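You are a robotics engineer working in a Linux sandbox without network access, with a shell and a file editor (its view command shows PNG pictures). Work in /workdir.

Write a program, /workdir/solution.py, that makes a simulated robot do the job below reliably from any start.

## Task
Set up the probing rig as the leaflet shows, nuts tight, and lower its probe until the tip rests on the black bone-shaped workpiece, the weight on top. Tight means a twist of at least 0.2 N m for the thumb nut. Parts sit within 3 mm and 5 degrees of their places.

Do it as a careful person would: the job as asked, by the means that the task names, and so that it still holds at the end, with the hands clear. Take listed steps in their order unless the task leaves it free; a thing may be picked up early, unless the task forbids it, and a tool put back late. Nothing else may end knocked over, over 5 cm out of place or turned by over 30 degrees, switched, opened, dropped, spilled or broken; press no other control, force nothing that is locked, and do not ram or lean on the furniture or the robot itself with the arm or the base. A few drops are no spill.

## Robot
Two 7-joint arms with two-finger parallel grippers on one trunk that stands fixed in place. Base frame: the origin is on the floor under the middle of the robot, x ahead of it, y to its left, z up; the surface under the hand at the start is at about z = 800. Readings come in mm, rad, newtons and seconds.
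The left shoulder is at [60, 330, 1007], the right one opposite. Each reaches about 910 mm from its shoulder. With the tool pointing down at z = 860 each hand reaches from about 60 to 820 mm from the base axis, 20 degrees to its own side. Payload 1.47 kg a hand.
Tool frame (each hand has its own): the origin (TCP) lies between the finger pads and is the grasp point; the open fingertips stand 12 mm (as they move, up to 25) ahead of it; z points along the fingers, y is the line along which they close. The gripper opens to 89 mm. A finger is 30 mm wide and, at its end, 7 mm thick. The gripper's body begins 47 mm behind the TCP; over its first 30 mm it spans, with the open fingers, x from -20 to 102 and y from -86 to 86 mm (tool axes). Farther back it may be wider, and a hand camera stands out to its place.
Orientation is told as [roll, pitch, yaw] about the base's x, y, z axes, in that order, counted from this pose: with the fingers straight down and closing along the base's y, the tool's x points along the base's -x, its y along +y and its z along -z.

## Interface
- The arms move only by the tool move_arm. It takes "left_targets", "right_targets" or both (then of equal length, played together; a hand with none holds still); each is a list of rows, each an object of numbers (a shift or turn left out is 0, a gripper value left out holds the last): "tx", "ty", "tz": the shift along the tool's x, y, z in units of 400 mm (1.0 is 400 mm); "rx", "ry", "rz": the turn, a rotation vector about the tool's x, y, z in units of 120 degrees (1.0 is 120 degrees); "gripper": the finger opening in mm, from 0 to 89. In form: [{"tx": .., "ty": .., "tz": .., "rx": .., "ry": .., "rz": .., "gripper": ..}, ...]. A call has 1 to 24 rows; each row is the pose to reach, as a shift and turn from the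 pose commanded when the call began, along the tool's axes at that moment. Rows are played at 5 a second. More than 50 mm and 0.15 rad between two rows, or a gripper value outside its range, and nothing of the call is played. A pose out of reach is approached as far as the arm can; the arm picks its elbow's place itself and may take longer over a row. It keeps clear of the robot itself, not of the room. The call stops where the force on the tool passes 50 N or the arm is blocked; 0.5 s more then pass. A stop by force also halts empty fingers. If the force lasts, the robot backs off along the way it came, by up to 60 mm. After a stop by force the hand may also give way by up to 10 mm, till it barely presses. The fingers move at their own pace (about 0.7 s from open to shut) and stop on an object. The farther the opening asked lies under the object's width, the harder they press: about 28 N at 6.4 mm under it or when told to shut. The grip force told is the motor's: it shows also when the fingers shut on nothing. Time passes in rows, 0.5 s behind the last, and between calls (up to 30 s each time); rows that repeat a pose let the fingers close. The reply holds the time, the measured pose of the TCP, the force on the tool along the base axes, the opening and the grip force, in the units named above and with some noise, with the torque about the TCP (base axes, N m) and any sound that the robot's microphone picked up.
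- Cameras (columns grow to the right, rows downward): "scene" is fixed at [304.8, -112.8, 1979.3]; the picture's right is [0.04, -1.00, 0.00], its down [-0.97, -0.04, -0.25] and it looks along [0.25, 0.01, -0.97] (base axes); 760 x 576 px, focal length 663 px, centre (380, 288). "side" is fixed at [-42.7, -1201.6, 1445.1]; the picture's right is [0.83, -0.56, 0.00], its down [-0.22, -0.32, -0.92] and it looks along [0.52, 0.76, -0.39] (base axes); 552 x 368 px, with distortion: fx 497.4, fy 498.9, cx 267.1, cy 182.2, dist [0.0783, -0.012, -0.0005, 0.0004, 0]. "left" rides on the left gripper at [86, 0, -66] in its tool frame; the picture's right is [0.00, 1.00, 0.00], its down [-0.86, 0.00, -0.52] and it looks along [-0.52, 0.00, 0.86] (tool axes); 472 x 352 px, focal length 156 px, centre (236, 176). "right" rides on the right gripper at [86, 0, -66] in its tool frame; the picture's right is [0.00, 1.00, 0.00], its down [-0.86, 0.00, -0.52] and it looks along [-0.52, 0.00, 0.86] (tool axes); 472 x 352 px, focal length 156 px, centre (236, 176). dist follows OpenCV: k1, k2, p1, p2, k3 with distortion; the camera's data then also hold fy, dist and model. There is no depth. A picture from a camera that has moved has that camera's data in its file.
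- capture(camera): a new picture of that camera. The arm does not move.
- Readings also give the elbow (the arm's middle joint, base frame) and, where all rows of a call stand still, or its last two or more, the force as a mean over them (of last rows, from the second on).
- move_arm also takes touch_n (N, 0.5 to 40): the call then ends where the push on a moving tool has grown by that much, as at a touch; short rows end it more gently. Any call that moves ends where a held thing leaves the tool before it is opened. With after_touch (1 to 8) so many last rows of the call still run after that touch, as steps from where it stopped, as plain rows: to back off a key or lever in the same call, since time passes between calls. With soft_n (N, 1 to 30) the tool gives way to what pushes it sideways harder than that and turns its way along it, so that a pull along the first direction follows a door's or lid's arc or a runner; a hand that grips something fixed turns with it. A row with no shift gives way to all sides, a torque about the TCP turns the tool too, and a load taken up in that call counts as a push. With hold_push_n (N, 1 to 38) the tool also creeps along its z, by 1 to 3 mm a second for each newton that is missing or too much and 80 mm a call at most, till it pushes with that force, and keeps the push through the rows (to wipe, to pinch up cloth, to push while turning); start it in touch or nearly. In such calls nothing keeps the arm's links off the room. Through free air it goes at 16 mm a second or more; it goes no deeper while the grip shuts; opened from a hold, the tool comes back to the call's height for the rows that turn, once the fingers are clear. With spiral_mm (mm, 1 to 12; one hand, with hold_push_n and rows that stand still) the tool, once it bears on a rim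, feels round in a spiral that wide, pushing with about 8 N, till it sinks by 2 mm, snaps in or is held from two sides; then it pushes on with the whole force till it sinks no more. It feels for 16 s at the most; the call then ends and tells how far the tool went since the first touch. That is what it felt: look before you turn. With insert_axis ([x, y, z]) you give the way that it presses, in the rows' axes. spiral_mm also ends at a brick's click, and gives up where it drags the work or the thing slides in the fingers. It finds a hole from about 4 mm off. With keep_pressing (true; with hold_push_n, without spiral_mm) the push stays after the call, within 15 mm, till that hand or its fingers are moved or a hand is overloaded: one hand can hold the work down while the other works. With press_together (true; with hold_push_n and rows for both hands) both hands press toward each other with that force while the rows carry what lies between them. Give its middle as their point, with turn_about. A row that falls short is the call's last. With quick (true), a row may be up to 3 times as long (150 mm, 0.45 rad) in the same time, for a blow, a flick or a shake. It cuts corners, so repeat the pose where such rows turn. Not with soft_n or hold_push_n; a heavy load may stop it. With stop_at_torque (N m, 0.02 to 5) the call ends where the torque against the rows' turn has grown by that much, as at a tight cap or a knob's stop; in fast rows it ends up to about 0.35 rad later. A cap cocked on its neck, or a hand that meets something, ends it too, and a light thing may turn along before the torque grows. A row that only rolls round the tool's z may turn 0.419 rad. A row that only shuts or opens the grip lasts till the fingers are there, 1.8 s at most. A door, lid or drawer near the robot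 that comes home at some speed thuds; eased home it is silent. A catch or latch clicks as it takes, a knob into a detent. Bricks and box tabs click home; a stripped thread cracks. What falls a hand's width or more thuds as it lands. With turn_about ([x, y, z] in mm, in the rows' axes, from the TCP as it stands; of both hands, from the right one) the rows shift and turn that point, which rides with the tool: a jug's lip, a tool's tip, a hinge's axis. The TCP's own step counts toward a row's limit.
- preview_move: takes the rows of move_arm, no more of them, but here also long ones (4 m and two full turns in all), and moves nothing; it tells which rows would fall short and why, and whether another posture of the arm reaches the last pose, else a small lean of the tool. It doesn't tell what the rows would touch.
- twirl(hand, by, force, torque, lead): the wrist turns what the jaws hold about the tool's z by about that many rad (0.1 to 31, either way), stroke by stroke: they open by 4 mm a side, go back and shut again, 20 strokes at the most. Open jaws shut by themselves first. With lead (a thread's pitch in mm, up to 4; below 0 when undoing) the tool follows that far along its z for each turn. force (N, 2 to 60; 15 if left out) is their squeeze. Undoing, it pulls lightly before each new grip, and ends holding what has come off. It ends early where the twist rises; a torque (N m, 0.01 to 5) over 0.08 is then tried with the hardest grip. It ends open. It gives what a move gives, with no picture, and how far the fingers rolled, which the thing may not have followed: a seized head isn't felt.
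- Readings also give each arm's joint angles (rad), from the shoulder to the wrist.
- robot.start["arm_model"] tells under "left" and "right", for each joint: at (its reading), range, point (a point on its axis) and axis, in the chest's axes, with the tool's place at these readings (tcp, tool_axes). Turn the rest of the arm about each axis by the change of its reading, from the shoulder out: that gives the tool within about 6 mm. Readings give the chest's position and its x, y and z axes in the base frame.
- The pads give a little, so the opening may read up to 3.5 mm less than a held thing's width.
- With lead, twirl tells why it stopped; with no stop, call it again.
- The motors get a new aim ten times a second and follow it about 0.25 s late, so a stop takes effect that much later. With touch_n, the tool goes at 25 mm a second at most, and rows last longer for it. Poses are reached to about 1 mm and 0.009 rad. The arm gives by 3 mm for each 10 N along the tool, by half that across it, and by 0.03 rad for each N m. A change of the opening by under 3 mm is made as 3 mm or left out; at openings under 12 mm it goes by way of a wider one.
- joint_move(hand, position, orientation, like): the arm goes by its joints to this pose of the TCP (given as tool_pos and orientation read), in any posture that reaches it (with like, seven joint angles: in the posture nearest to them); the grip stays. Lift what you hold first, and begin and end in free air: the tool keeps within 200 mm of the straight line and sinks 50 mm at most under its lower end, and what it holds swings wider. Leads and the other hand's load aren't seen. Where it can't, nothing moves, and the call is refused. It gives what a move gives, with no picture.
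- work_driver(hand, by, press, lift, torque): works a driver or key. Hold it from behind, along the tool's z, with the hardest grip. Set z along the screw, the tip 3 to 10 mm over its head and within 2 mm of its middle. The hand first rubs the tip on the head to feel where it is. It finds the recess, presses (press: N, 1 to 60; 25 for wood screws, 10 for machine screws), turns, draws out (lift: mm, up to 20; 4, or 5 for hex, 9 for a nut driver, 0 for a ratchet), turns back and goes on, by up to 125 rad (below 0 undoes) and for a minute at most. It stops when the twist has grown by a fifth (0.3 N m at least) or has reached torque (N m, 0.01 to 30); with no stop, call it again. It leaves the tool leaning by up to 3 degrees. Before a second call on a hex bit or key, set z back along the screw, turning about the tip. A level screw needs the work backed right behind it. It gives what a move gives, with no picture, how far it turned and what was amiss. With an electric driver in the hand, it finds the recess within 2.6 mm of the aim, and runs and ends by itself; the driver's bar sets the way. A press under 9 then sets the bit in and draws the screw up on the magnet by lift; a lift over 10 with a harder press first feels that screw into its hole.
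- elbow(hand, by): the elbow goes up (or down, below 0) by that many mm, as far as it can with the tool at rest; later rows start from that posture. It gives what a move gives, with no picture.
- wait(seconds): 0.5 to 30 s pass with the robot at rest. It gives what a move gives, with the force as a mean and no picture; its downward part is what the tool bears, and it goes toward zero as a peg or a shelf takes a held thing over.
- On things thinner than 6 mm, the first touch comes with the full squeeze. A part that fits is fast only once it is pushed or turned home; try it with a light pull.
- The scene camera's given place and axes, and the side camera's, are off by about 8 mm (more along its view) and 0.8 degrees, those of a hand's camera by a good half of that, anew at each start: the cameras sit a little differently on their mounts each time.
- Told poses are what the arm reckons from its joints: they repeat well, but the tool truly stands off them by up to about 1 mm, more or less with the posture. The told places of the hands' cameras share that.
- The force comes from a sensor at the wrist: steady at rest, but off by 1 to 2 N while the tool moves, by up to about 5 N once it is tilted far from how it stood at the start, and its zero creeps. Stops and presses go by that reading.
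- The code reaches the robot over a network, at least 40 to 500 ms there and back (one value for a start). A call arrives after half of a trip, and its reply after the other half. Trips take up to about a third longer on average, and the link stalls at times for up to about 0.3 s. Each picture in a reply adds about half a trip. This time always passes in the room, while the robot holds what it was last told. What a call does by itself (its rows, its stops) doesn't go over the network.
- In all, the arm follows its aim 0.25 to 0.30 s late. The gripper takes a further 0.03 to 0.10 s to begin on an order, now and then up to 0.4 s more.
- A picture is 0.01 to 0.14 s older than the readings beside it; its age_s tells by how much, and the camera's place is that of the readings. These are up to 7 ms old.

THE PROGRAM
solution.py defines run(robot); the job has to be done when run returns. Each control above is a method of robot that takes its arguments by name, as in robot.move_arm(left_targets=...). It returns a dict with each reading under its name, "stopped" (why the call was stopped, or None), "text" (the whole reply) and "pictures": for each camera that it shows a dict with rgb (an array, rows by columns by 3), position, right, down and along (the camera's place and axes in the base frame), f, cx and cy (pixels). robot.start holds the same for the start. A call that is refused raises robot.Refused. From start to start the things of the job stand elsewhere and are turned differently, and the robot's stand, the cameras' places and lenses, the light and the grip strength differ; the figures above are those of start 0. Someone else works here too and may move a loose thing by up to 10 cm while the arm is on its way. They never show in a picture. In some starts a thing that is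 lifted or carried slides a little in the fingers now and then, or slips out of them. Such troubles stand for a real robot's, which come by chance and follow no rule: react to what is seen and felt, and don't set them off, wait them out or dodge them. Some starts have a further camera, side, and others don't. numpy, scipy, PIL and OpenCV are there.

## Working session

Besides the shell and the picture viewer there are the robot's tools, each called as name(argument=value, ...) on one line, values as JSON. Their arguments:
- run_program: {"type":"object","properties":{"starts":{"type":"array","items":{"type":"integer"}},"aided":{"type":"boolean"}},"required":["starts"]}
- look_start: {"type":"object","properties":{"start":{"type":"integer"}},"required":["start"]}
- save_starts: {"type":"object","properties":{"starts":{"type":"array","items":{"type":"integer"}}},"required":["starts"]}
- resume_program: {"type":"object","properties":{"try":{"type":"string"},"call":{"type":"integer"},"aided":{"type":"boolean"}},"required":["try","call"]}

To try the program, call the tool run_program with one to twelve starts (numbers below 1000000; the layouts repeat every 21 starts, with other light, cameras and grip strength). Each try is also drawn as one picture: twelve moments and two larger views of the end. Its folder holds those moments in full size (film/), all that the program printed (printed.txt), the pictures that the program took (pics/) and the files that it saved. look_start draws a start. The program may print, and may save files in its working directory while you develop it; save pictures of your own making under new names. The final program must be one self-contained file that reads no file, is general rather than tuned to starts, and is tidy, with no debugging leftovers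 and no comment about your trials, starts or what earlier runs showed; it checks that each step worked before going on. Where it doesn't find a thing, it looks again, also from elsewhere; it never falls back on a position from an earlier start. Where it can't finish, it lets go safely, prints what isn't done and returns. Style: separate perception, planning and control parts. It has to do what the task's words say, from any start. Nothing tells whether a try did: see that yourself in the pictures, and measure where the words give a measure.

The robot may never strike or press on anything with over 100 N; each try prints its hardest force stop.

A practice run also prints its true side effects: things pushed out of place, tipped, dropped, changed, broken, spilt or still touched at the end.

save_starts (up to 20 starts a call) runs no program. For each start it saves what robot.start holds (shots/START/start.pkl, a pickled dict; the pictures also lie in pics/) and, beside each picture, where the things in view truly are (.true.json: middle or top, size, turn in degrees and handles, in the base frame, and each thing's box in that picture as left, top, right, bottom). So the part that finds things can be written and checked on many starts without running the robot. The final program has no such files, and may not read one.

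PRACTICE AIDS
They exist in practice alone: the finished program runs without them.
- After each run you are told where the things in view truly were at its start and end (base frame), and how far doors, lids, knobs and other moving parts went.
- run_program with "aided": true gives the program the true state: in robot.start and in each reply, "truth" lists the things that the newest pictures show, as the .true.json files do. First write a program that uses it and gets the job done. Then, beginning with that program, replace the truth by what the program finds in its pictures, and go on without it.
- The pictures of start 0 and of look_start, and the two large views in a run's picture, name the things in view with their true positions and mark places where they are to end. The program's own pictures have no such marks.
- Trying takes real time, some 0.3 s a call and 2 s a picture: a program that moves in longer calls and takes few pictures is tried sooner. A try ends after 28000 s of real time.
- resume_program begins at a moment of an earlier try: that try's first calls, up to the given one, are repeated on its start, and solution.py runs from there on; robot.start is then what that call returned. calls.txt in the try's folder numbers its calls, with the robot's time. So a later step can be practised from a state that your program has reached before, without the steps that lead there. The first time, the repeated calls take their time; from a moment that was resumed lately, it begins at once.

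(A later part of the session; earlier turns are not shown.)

```bash
cd /workdir && ls && wc -l src/* && cat build.py
```

```text
build.py
cfg.json
dev
lg.py
mont.py
pics
runs
shots
solution.py
src
start0
summ.py
  187 src/a_geometry.py
  365 src/b_shapes.py
  605 src/c_perception.py
  387 src/d_planning.py
  141 src/e_control.py
  180 src/f_job.py
 1865 total
import glob,sys
src=''.join(open(f).read() for f in sorted(glob.glob('/workdir/src/*.py'))).rstrip()+'\n'
open('/workdir/dev/rig.py','w').write(src)
if len(sys.argv)>1:
    if sys.argv[1]!='final': src+='\n\n'+open(sys.argv[1]).read()
    open('/workdir/solution.py','w').write(src)
```

```bash
cd /workdir && cat src/a_geometry.py src/b_shapes.py
```

```text
"""Sets up the probing rig as its leaflet shows.

The file has five parts: geometry, the shapes of things, perception, planning and control, followed by the job
itself. Lengths are in mm, angles in rad, and poses are 4 x 4 matrices in the robot's base frame.
"""

import copy
import functools
import itertools
import warnings
from dataclasses import dataclass

import cv2
import numpy as np
from scipy.optimize import least_squares
from scipy.spatial.transform import Rotation


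class Setback(Exception):
    """A step did not work out; the job looks again and makes a new try."""


# ======================================================================================================================
# Geometry
# ======================================================================================================================

UP = np.array([0.0, 0.0, 1.0])
FINGERS_DOWN = np.diag([-1.0, 1.0, -1.0])


def turn(vector):
    """Rotation matrices for one or many rotation vectors."""
    vector = np.asarray(vector, float)
    return Rotation.from_rotvec(vector.reshape(-1, 3)).as_matrix().reshape(vector.shape[:-1] + (3, 3))


def turn_vector(rotation):
    return Rotation.from_matrix(rotation).as_rotvec()


def about(axis, angle):
    return turn(np.multiply.outer(angle, np.eye(3)["xyz".index(axis)]))


def pose(position=(0.0, 0.0, 0.0), rotation=np.eye(3)):
    position = np.asarray(position, float)
    result = np.zeros(np.broadcast_shapes(position.shape[:-1], rotation.shape[:-2]) + (4, 4))
    result[..., :3, :3], result[..., :3, 3], result[..., 3, 3] = rotation, position, 1.0
    return result


def inverse(frame):
    back = np.swapaxes(frame[..., :3, :3], -1, -2)
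    return pose(-np.einsum("...ij,...j->...i", back, frame[..., :3, 3]), back)


def apply(frame, points):
    """Carries a point, or rows of points, out of one or many frames."""
    points = np.asarray(points, float)
    if points.ndim == 1:
        return frame[..., :3, :3] @ points + frame[..., :3, 3]
    return points @ np.swapaxes(frame[..., :3, :3], -1, -2) + frame[..., None, :3, 3]


def shifted(frame, shift):
    return pose(frame[..., :3, 3] + shift, frame[..., :3, :3])


def raised(frame, height):
    return shifted(frame, np.multiply.outer(height, UP))


def twisted(frame, twist, pivot):
    """The frame after a shift (twist[:3]) and a turn (twist[3:]) about the pivot."""
    spin = turn(twist[..., 3:])
    position = np.einsum("...ij,...j->...i", spin, frame[..., :3, 3] - pivot) + pivot + twist[..., :3]
    return pose(position, spin @ frame[..., :3, :3])


def between(start, end, fraction):
    spin = turn(np.multiply.outer(fraction, turn_vector(end[:3, :3] @ start[:3, :3].T)))
    return pose(start[:3, 3] + np.multiply.outer(fraction, end[:3, 3] - start[:3, 3]), spin @ start[:3, :3])


def gap(first, second):
    """Distance and angle between two poses."""
    return (np.linalg.norm(first[:3, 3] - second[:3, 3]),
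            np.linalg.norm(turn_vector(first[:3, :3] @ second[:3, :3].T)))


def unit(vector):
    return vector / (np.linalg.norm(vector, axis=-1, keepdims=True) + 1e-9)


def tilt(frame):
    return np.arccos(np.clip(frame[..., 2, 2], -1.0, 1.0))


def heading(frame):
    return np.arctan2(frame[..., 1, 0], frame[..., 0, 0])


def swing(source, target):
    """The smallest rotation that takes one unit vector onto another."""
    axis = np.cross(source, target)
    angle = np.arctan2(np.linalg.norm(axis, axis=-1), np.sum(source * target, -1))
    return turn(unit(axis + [1e-7, 0.0, 0.0]) * angle[..., None])


def aligned(frame, direction, pivot=(0.0, 0.0, 0.0)):
    """The frame turned about one of its own points until its z has the given direction."""
    rotation = swing(frame[:3, 2], direction) @ frame[:3, :3]
    return pose(apply(frame, pivot) - rotation @ pivot, rotation)


def tool_rotation(facing, lean=0.0):
    """Fingers down with the camera towards `facing`; a positive lean points them that way and raises the camera."""
    return about("z", facing) @ about("y", -np.asarray(lean)) @ np.diag([1.0, -1.0, -1.0])


def rotation_from_axes(axes):
    return Rotation.from_matrix(np.transpose(axes)).as_matrix()


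def rotation_from_reading(angles):
    return Rotation.from_euler("xyz", angles).as_matrix() @ FINGERS_DOWN


def reading_from_rotation(rotation):
    with warnings.catch_warnings():
        warnings.simplefilter("ignore")
        return Rotation.from_matrix(rotation @ FINGERS_DOWN).as_euler("xyz")


def lattice(*axes):
    return np.stack(np.meshgrid(*axes, indexing="ij"), -1).reshape(-1, len(axes))


def spaced(low, high, step):
    return np.linspace(low, high, int(np.ceil((high - low) / step - 1e-6)) + 1)


def circle(radius, centre=(0.0, 0.0), count=32):
    angles = np.arange(count) * 2 * np.pi / count
    return np.c_[np.cos(angles), np.sin(angles)] * radius + centre


def rectangle(x_low, x_high, y_low, y_high):
    return np.array([[x_low, y_low], [x_high, y_low], [x_high, y_high], [x_low, y_high]], float)


def at_height(points, height):
    return np.c_[points, np.full(len(points), float(height))]


def prism(outline, low, high):
    return np.vstack([at_height(outline, low), at_height(outline, high)])


def walk(loop, step, least=8):
    """Evenly spaced points on a closed polygon, with their directions and their spacing."""
    closed = np.vstack([loop, loop[:1]])
    along = np.r_[0.0, np.cumsum(np.linalg.norm(np.diff(closed, axis=0), axis=1))]
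    count = max(least, int(round(along[-1] / step)))

    def point(distance):
        return np.stack([np.interp(distance % along[-1], along, closed[:, k]) for k in range(2)], -1)

    stations = (np.arange(count) + 0.5) * along[-1] / count
    return point(stations), unit(point(stations + 1.5) - point(stations - 1.5)), along[-1] / count


def blend_outline(strokes, fillet, grow=0.0):
    """Outline of round-ended strokes (start, end, radius) with filleted inner corners, counter-clockwise."""
    scale, half = 5.0, 100.0
    canvas = np.zeros((int(2 * half * scale),) * 2, np.uint8)
    grid = lattice(*[np.arange(len(canvas)) / scale - half] * 2)[:, ::-1]
    for start, end, radius in strokes:
        start, span = np.array(start, float), np.subtract(end, start)
        along = np.clip((grid - start) @ span / max(span @ span, 1e-9), 0.0, 1.0)
        inside = np.linalg.norm(grid - start - along[:, None] * span, axis=1) <= radius + fillet
        canvas |= inside.reshape(canvas.shape)
    depth = cv2.distanceTransform(canvas, cv2.DIST_L2, cv2.DIST_MASK_PRECISE) / scale
    loops, _ = cv2.findContours(np.uint8(depth > fillet - grow), cv2.RETR_EXTERNAL, cv2.CHAIN_APPROX_NONE)
    return loops[0][::-4, 0] / scale - half


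# ======================================================================================================================
# Shapes of the parts, the bench and the hand
# ======================================================================================================================

METAL, DARK, RED, BRASS, BLUE = range(5)


@dataclass
class Marks:
    """What a shape shows to each of N eyes: M edge points with direction and visible length, and K colour spots."""

    points: np.ndarray
    tangents: np.ndarray
    lengths: np.ndarray
    spots: np.ndarray
    spot_weights: np.ndarray
    tones: np.ndarray


@dataclass
class Grip:
    """A line along a part's z on which the pads can close, across the part's y after a turn by `angle`."""

    place: tuple
    angle: float
    width: float
    low: float
    high: float
    most_lean: float
    price: float = 0.0


class Turned:
    """A body of revolution about z with its foot at the origin: sections (low, high, radius, tone) and a ball."""

    printed = False
    round = True
    ELEVATIONS = np.radians(np.arange(-87.5, 88.0, 5.0))

    def __init__(self, name, sections, bore=0.0, ball=None, anchor=None, chamfer=0.0):
        self.name, self.bore, self.ball = name, bore, ball
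        self.reversible = len(sections) == 1
        self.sections = [(low + chamfer, high - chamfer, radius - chamfer / 6, tone)
                         for low, high, radius, tone in sections]
        self.solids = [section[:3] for section in sections]
        self.pieces = [prism(circle(radius, count=16), a, b) for low, high, radius in self.solids
                       for a, b in itertools.pairwise(spaced(low, high, 9.0))]
        if ball:
            centre, radius, _ = ball
            self.solids.append((centre - 0.55 * radius, centre + 0.55 * radius, 0.9 * radius))
            self.pieces.append(np.vstack([at_height(circle(radius * np.cos(a), count=12), centre + radius * np.sin(a))
                                          for a in np.radians([-80, -40, 0, 40, 80])]))
        self.skin = np.unique(np.vstack(self.pieces), axis=0)
        self.height = self.skin[:, 2].max()
        self.radius = max(solid[2] for solid in self.solids)
        self.anchor = np.array([0.0, 0.0, anchor or self.height / 2])
        self.size = max(self.height / 2, self.radius)
        self.cue = max(section[3] for section in sections)
        widest = [solid for solid in self.solids if solid[2] == self.radius]
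        self.grips = [Grip((0.0, 0.0), 0.0, 2 * self.radius, widest[0][0], widest[-1][1], 1.75 if self.reversible else np.pi)]
        self.core = np.vstack([at_height(circle(0.6 * radius, count=4), z) for low, high, radius in self.solids
                               for z in spaced(low + 2.0, high - 2.0, 6.0)])
        views = [self._seen_from(self.anchor + 170.0 * np.array([np.cos(e), 0.0, np.sin(e)]), self.size / 3.5)
                 for e in self.ELEVATIONS]
        self.table = [np.float32([view[k] for view in views]) for k in range(5)]
        self.tones = views[0][5]

    def contains(self, points):
        radii, heights = np.hypot(points[:, 0], points[:, 1]), points[:, 2]
        return np.any([(heights > low) & (heights < high) & (radii < radius) for low, high, radius in self.solids], 0)

    def marks(self, eyes, fine):
        azimuth = np.arctan2(eyes[:, 1], eyes[:, 0])
        reach = np.hypot(eyes[:, 0], eyes[:, 1])
        if fine:
            *arrays, tones = self._seen_from(np.array([reach[0], 0.0, eyes[0, 2]]), 1.8)
            points, tangents, lengths, spots, weights = (array[None] for array in arrays)
        else:
            elevation = np.arctan2(eyes[:, 2] - self.anchor[2], reach)
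            index = np.clip((elevation / np.pi + 0.5) * len(self.ELEVATIONS), 0, len(self.ELEVATIONS) - 1).astype(int)
            points, tangents, lengths, spots, weights = (array[index] for array in self.table)
            tones = self.tones
        spin = np.zeros((len(eyes), 3, 3), np.float32)
        spin[:, 0, 0] = spin[:, 1, 1] = np.cos(azimuth)
        spin[:, 0, 1], spin[:, 1, 0], spin[:, 2, 2] = np.sin(azimuth), -np.sin(azimuth), 1.0
        return Marks(points @ spin, tangents @ spin, lengths, spots @ spin, weights, tones)

    def _seen_from(self, eye, step):
        """Rims, limbs and colour spots as seen from an eye in the x-z plane."""
        edges, spots = [], []

        def add_ring(height, radius, shown=True):
            ring = circle(1.0, count=max(8, 2 * int(np.pi * radius / step)))
            edges.append((at_height(ring * radius, height), at_height(ring[:, ::-1] * [-1, 1], 0.0),
                          np.full(len(ring), shown * 2 * np.pi * radius / len(ring))))

        for height, radius in sorted({(z, r) for low, high, r, _ in self.sections for z in (low, high)}):
            add_ring(height, radius)
        if self.bore:
            add_ring(self.sections[-1][1], self.bore, eye[2] > self.height)
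            add_ring(0.0, self.bore, eye[2] < 0.0)
        for low, high, radius, tone in self.sections:
            count = max(1, int(round((high - low) / step)))
            heights = low + (np.arange(count) + 0.5) * (high - low) / count
            grazing = np.arccos(min(1.0, radius / max(eye[0], 1e-6)))
            for side in (-1.0, 1.0):
                limb = np.tile([radius * np.cos(grazing), side * radius * np.sin(grazing)], (count, 1))
                edges.append((np.c_[limb, heights], np.tile(UP, (count, 1)),
                              np.full(count, (grazing > 0.3) * (high - low) / count)))
            wall = radius * np.array([[0.87, -0.5], [0.87, 0.5]])
            face = circle(0.75 * radius, count=4)
            spots += [(p, tone, radius * (high - low)) for p in at_height(wall, (low + high) / 2)]
            spots += [(p, tone, radius * radius * 0.8) for p in at_height(face, high if eye[2] > high else low)]
        if self.ball:
            height, radius, tone = self.ball
            sight = unit(eye - height * UP)
            plane = np.array([[0.0, 1.0, 0.0], np.cross(sight, [0.0, 1.0, 0.0])])
            ring = circle(1.0, count=max(8, 2 * int(np.pi * radius / step)))
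            edges.append((height * UP + radius * ring @ plane, (ring[:, ::-1] * [-1, 1]) @ plane,
                          np.full(len(ring), 2 * np.pi * radius / len(ring))))
            spots.append((height * UP + radius * sight, tone, np.pi * radius * radius))
        points, tangents, lengths = (np.concatenate(column) for column in zip(*edges))
        places, tones, areas = (np.array(column) for column in zip(*spots))
        return points, tangents, lengths * self._open(points, eye), places, areas * self._open(places, eye), tones

    def _open(self, points, eye):
        """Which points the body itself does not hide from the eye."""
        rays = eye - points
        rise = np.where(np.abs(rays[:, 2]) < 1e-6, 1e-6, rays[:, 2])
        nearest = -np.sum(points[:, :2] * rays[:, :2], 1) / (np.sum(rays[:, :2] ** 2, 1) + 1e-9)
        hidden = np.zeros(len(points), bool)
        for low, high, radius, *_ in self.sections + self.solids[len(self.sections):]:
            first, last = np.sort([(low + 0.1 - points[:, 2]) / rise, (high - 0.1 - points[:, 2]) / rise], axis=0)
            closest = points[:, :2] + np.clip(nearest, np.maximum(first, 0.0), last)[:, None] * rays[:, :2]
            hidden |= (last > 0.0) & (np.hypot(*closest.T) < radius - 0.1)
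        return ~hidden


class Flat:
    """Outlines drawn up along z from the origin, with round holes (centre, radius) through them."""

    round = False
    cue = DARK

    def __init__(self, name, outlines, height, holes=(), spots=(), tone=METAL, grips=(), reversible=False,
                 printed=False, coarse_step=8.0):
        self.name, self.outlines, self.height, self.holes = name, outlines, height, holes
        self.grips, self.reversible, self.printed = grips, reversible, printed
        corners = np.vstack(outlines)
        self.anchor = np.r_[(corners.min(0) + corners.max(0)) / 2, height / 2]
        self.size = np.ptp(corners, axis=0).max() / 2
        self.spots = at_height(np.reshape(spots, (-1, 2)), height)
        self.tones = np.full(len(self.spots), tone)
        self.core = self.spots - height / 2 * UP
        self.edges = {False: self._edges(coarse_step, False), True: self._edges(2.5, not printed)}
        rim = np.vstack([walk(outline, 2.5)[0] for outline in outlines])
        self.skin = prism(rim, 0.0, height)
        cuts = spaced(corners[:, 0].min(), corners[:, 0].max(), 8.0)
        self.pieces = [prism(rim[(rim[:, 0] > a - 2.6) & (rim[:, 0] < b + 2.6)], 0.0, height)
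                       for a, b in itertools.pairwise(cuts)] if holes else [prism(corners, 0.0, height)]

    def _edges(self, step, with_foot):
        """Rows of point, direction, length and whether the edge lies at the foot."""
        loops = [(outline, self.height) for outline in self.outlines]
        loops += [(circle(radius, centre), self.height) for centre, radius in self.holes]
        loops += [(outline, 0.0) for outline in self.outlines if with_foot]
        rows = []
        for loop, height in loops:
            points, tangents, length = walk(loop, step)
            rows.append(np.c_[at_height(points, height), at_height(tangents, 0.0),
                              np.tile([length, height < self.height], (len(points), 1))])
        return np.float32(np.vstack(rows))

    def contains(self, points):
        outline = np.float32(self.outlines[0])
        return np.array([0.0 < z < self.height and cv2.pointPolygonTest(outline, (x, y), False) > 0
                         for x, y, z in points.tolist()])

    def marks(self, eyes, fine):
        edges = self.edges[fine]
        points, tangents, lengths, at_foot = edges[:, :3], edges[:, 3:6], edges[:, 6], edges[:, 7] > 0
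        if fine:
            lengths = lengths * (~at_foot | (np.sum(np.cross(tangents, UP) * unit(eyes[0] - points), 1) > 0.1))
        return Marks(points[None], tangents[None], lengths * (eyes[:, 2:] > self.height), self.spots[None],
                     np.ones((1, len(self.spots))), self.tones)


BONE_STROKES = [((-40, 0), (-40, 0), 24.0), ((-40, 0), (40, 0), 11.0), ((40, 0), (40, 0), 16.0)]
BOW_SPINE = [(-30.0, 0.0), (-17.4, 10.1), (0.0, 14.9), (17.4, 10.1), (30.0, 0.0)]
BOW_STROKES = [(a, b, 14.5) for a, b in itertools.pairwise(BOW_SPINE)]
BRIDGE_OUTLINE = np.vstack([circle(5.0, corner, 16)[np.arange(4 * k, 4 * k + 5) % 16]
                            for k, corner in enumerate([(112, 12), (-112, 12), (-112, -12), (112, -12)])])

BONE_GRIPS = [Grip((7.5, 0.0), 0.0, 22.0, 0.0, 26.0, 0.45)] + [
    Grip((-40.0, 0.0), angle, 48.0, 0.0, 26.0, 0.55, 2.0) for angle in np.radians([-50, -25, 0, 25, 50])]
BOW_GRIPS = [Grip((0.0, 11.4), 0.0, 36.0, 0.0, 26.0, 0.1)] + [
    Grip((23.0 * side, 3.0), -0.5 * side, 33.0, 0.0, 26.0, 0.35, 3.0) for side in (-1, 1)]
BRIDGE_GRIPS = [Grip((x, 0.0), 0.0, 34.0, 0.0, 12.0, 0.3, (x / 25) ** 2) for x in np.arange(-60.0, 61.0, 20.0)]

DOWEL = Turned("dowel", [(0, 42, 6.0, METAL)], chamfer=1.5)
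ROUND = Turned("round workpiece", [(0, 26, 22.0, DARK)], bore=7.5)
BALL = Turned("datum ball", [(0, 11, 6.0, METAL), (11, 25, 11.0, METAL), (25, 37, 3.5, METAL)], ball=(46, 10.0, METAL))
COLUMN = Turned("column", [(0, 72, 11.0, METAL)], bore=5.0)
NUT = Turned("thumb nut", [(0, 5.5, 7.0, BRASS), (5.5, 16, 13.5, BRASS)], bore=4.0)
BUSH = Turned("guide bush", [(0, 11, 8.0, RED), (11, 25, 14.0, RED)], bore=5.8)
PROBE = Turned("probe", [(10, 85, 5.0, METAL), (85, 101, 11.0, DARK), (101, 107, 21.0, METAL), (107, 127, 21.0, BLUE),
                         (127, 133, 21.0, METAL), (133, 147, 4.0, METAL)], ball=(3, 3.0, RED), anchor=117)
WEIGHT = Turned("weight", [(0, 14, 24.0, DARK)], bore=5.3)
BONE = Flat("bone-shaped workpiece", [blend_outline(BONE_STROKES, 16.0)], 26.0, [((-40, 0), 7.2), ((40, 0), 7.2)],
            [(-56, 0), (-40, 16), (-40, -16), (-22, 0), (-8, 0), (8, 0), (24, 0), (40, 11), (40, -11)], DARK, BONE_GRIPS)
BOW = Flat("bowed workpiece", [blend_outline(BOW_STROKES, 14.0)], 26.0, [((-30, 0), 7.2), ((30, 0), 7.2)],
           [(-38, -7), (-18, 4), (-18, 18), (0, 8), (0, 22), (18, 4), (18, 18), (38, -7)], DARK, BOW_GRIPS)
BRIDGE = Flat("bridge", [BRIDGE_OUTLINE], 12.0, [((-100, 0), 5.0), ((0, 0), 8.5), ((100, 0), 5.0)],
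              [(x, y) for x in (-75, -30, 30, 75) for y in (-9, 9)], METAL, BRIDGE_GRIPS, reversible=True,
              coarse_step=14.0)

# The base's frame has its origin in the middle of its top face.
BASE_THICKNESS, HOLE_DEPTH, STUD_HEIGHT = 18.0, 12.0, 98.0
BONE_PLACE, BOW_PLACE, ROUND_PLACE, BALL_PLACE = (0.0, 40.0), (-62.0, -52.0), (32.0, -45.0), (98.0, -45.0)
DOWEL_PLACES = [(-40.0, 40.0), (40.0, 40.0), (-92.0, -52.0), (-32.0, -52.0), ROUND_PLACE]
STUD_PLACES = [(-100.0, 40.0), (100.0, 40.0)]
BASE_OUTLINE = rectangle(-125, 125, -85, 85)
BASE = Flat("base", [BASE_OUTLINE], BASE_THICKNESS, spots=lattice([-110, -70, 0, 75, 110], [-70, 0, 75]), tone=DARK)
STUD = Turned("stud", [(0, STUD_HEIGHT, 4.0, METAL)])
BASE_PRINT = Flat("base print",
                  [blend_outline(BONE_STROKES, 16.0, 2.0) + BONE_PLACE, circle(24.0, ROUND_PLACE, 64),
                   blend_outline(BOW_STROKES, 14.0, 2.0) + BOW_PLACE],
                  0.0, [(place, 8.0) for place in DOWEL_PLACES + [BALL_PLACE]], printed=True, coarse_step=6.0)


@dataclass(eq=False)
class Step:
    """A part's place in the base's frame, how far it slides down into that place, how much of it is then out of sight,
    and the earlier parts that it goes onto."""

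    shape: object
    place: tuple
    stroke: float
    sunk: float = 0.0
    mates: tuple = ()


def read_leaflet():
    """The base's two studs, and the steps of the leaflet in their order."""
    studs = tuple(Step(STUD, (*place, 0.0), 0.0) for place in STUD_PLACES)
    dowels = [Step(DOWEL, (*place, -HOLE_DEPTH), HOLE_DEPTH, HOLE_DEPTH) for place in DOWEL_PLACES]
    workpieces = [Step(shape, (*place, 0.0), DOWEL.height - HOLE_DEPTH, mates=tuple(mates)) for shape, place, mates
                  in ((ROUND, ROUND_PLACE, dowels[4:]), (BOW, BOW_PLACE, dowels[2:4]), (BONE, BONE_PLACE, dowels[:2]))]
    ball = Step(BALL, (*BALL_PLACE, -11.0), 11.0, 11.0)
    columns = [Step(COLUMN, stud.place, STUD_HEIGHT, mates=(stud,)) for stud in studs]
    bridge = Step(BRIDGE, (*BONE_PLACE, 72.0), STUD_HEIGHT - 72.0, mates=studs)
    nuts = [Step(NUT, (*stud.place[:2], 84.0), STUD_HEIGHT - 84.0, mates=(stud,)) for stud in studs]
    bush = Step(BUSH, (*BONE_PLACE, 73.0), 11.0, 11.0, (bridge,))
    probe = Step(PROBE, (*BONE_PLACE, BONE.height), 98.0 - BONE.height, mates=(bush,))
    weight = Step(WEIGHT, (*BONE_PLACE, BONE.height + 133.0), 14.0, mates=(probe,))
    return studs, [*dowels, *workpieces, ball, *columns, bridge, *nuts, bush, probe, weight]


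STUDS, STEPS = read_leaflet()
TRAY_PARTS = [(BONE, BOW, ROUND, BALL, DOWEL), (PROBE, BRIDGE, WEIGHT, BUSH, NUT, COLUMN)]

# The bench's frame has its origin on the table top, midway between the places of the two trays.
TABLE_LEVEL, TRAY_HEIGHT = 800.0, 6.0
TRAY_PLACES = [(0.0, 300.0), (0.0, -300.0)]
TRAY_OUTLINE = rectangle(-105, 105, -140, 140)
BOARD_OUTLINE = rectangle(135, 435, -143, 307) @ about("z", -0.0215)[:2, :2] + [7.7, -2.5]
TABLE_OUTLINE = rectangle(-380, 450, -625, 760)
TRAY = Flat("tray", [TRAY_OUTLINE], TRAY_HEIGHT, coarse_step=14.0)
BOARD = Flat("breadboard", [BOARD_OUTLINE], 14.5, coarse_step=14.0)
BENCH = Flat("bench", [TRAY_OUTLINE + place for place in TRAY_PLACES] + [BOARD_OUTLINE], TRAY_HEIGHT,
             spots=lattice([160, 200], [-110, 80, 270]), tone=DARK, coarse_step=30.0)
PLATE = Flat("steel plate", [rectangle(-20, 312, 483, 775)], 16.0)
BENCH_CLUTTER = ([prism(rectangle(200, 435, -143, 210), 15.0, 95.0)]
                 + [prism(circle(19.0, (x, 513), 12), 16.0, 34.0) for x in (5, 288)]
                 + [prism(rectangle(x, x + 8, -590, -158), 0.0, min(300.0, (x - 142) * 1.9)) for x in range(150, 330, 8)])
SOCKET = Turned("socket", [(0, 8, 10.0, METAL)], bore=6.8)
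TUBE = Turned("tube", [(0, 42, 9.5, METAL)], bore=6.0)
PEG = Turned("peg", [(0, 12, 4.0, METAL)])
REST = Flat("rest", [rectangle(-22, 22, -5, 5)], 10.0)
TUBE_PLACE = (0.0, 70.0)
TRAY_HOLDERS = [[(SOCKET, (-70.0, y)) for y in range(-108, 109, 54)] + [(SOCKET, (-5.0, 30.0))],
                [(TUBE, TUBE_PLACE), (PEG, (0.0, -40.0)), (PEG, (0.0, -100.0)), (PEG, (-70.0, -15.0)),
                 (REST, (75.0, -65.0)), (REST, (75.0, 65.0))]]

CAMERA_PLACE = np.array([86.0, 0.0, -66.0])


def finger_reach(opening):
    """How far the fingertips stand ahead of the tool's origin."""
    return np.sqrt(55.0 ** 2 - (opening / 2 - 9.0) ** 2) - 30.0


def both_sides(boxes):
    return boxes + [(x, (-y[1], -y[0]), z) for x, y, z in boxes]


def finger_boxes(opening):
    """Pads, finger backs and knuckles as (x, y, z) ranges in the tool's frame."""
    tip, half = finger_reach(opening), opening / 2
    return both_sides([((-15, 15), (half, half + 7), (tip - 12, tip)), ((-15, 15), (half, half + 14), (tip - 50, tip - 12)),
                       ((-14, 14), (half, half + 26), (tip - 62, tip - 42))])


def housing_boxes(opening):
    """Finger links, gripper body, connector, camera and wrist as (x, y, z) ranges in the tool's frame."""
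    return both_sides([((-10, 10), (opening / 2, 56 + 0.37 * opening), (-88, finger_reach(opening) - 58))]) + [
        ((-24, 32), (-54, 54), (-90, -46)), ((-35, 38), (-52, 52), (-160, -90)), ((-60, -25), (-25, 25), (-122, -80)),
        ((72, 114), (-19, 19), (-100, -60)), ((33, 80), (-7, 7), (-130, -88)), ((-42, 42), (-45, 45), (-230, -160))]


def box_skin(boxes, step):
    """Points on the faces of boxes."""
    skins = []
    for box in boxes:
        points = lattice(*[spaced(low, high, step) for low, high in box])
        skins.append(points[np.any((points == np.min(box, 1)) | (points == np.max(box, 1)), axis=1)])
    return np.vstack(skins)


@dataclass(eq=False)
class Part:
    """A part whose pose is known."""

    shape: object
    pose: np.ndarray
    support: float = 1.0
    examined: bool = False

    @property
    def centre(self):
        return apply(self.pose, self.shape.anchor)

    def pieces(self):
        return [apply(self.pose, piece) for piece in self.shape.pieces]


class Terrain:
    """A height map of convex pieces on the table."""

    CELL, CORNER, SHAPE = 1.5, np.array([100.0, -800.0]), (640, 1120)

    def __init__(self, floor, pieces):
        self.floor = floor
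        self.maps = {0.0: np.full(self.SHAPE, floor, np.float32)}
        for piece in sorted(pieces, key=lambda corners: corners[:, 2].max()):
            cells = np.int32(np.rint((piece[:, 1::-1] - self.CORNER[::-1]) / self.CELL * 16))
            cv2.fillConvexPoly(self.maps[0.0], cv2.convexHull(cells), float(piece[:, 2].max()), shift=4)

    def height(self, points, margin=0.0):
        """The greatest height within `margin` of each point."""
        if margin not in self.maps:
            step = min(margin, 7.5)
            self.height(np.zeros((1, 3)), margin - step)
            reach = np.arange(-int(step / self.CELL), int(step / self.CELL) + 1) * self.CELL
            disc = np.uint8(np.hypot(*np.meshgrid(reach, reach)) <= step + 0.3)
            self.maps[margin] = cv2.dilate(self.maps[margin - step], disc)
        row, column = (np.clip((points[..., k] - self.CORNER[k]) / self.CELL + 0.5, 0, self.SHAPE[k] - 1).astype(np.int32)
                       for k in range(2))
        return self.maps[margin].ravel()[row * self.SHAPE[1] + column]

    def headroom(self, points, margin):
        """How far each set of points stays above everything within `margin` of it."""
        return np.min(points[..., 2] - self.height(points, margin), -1)
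```

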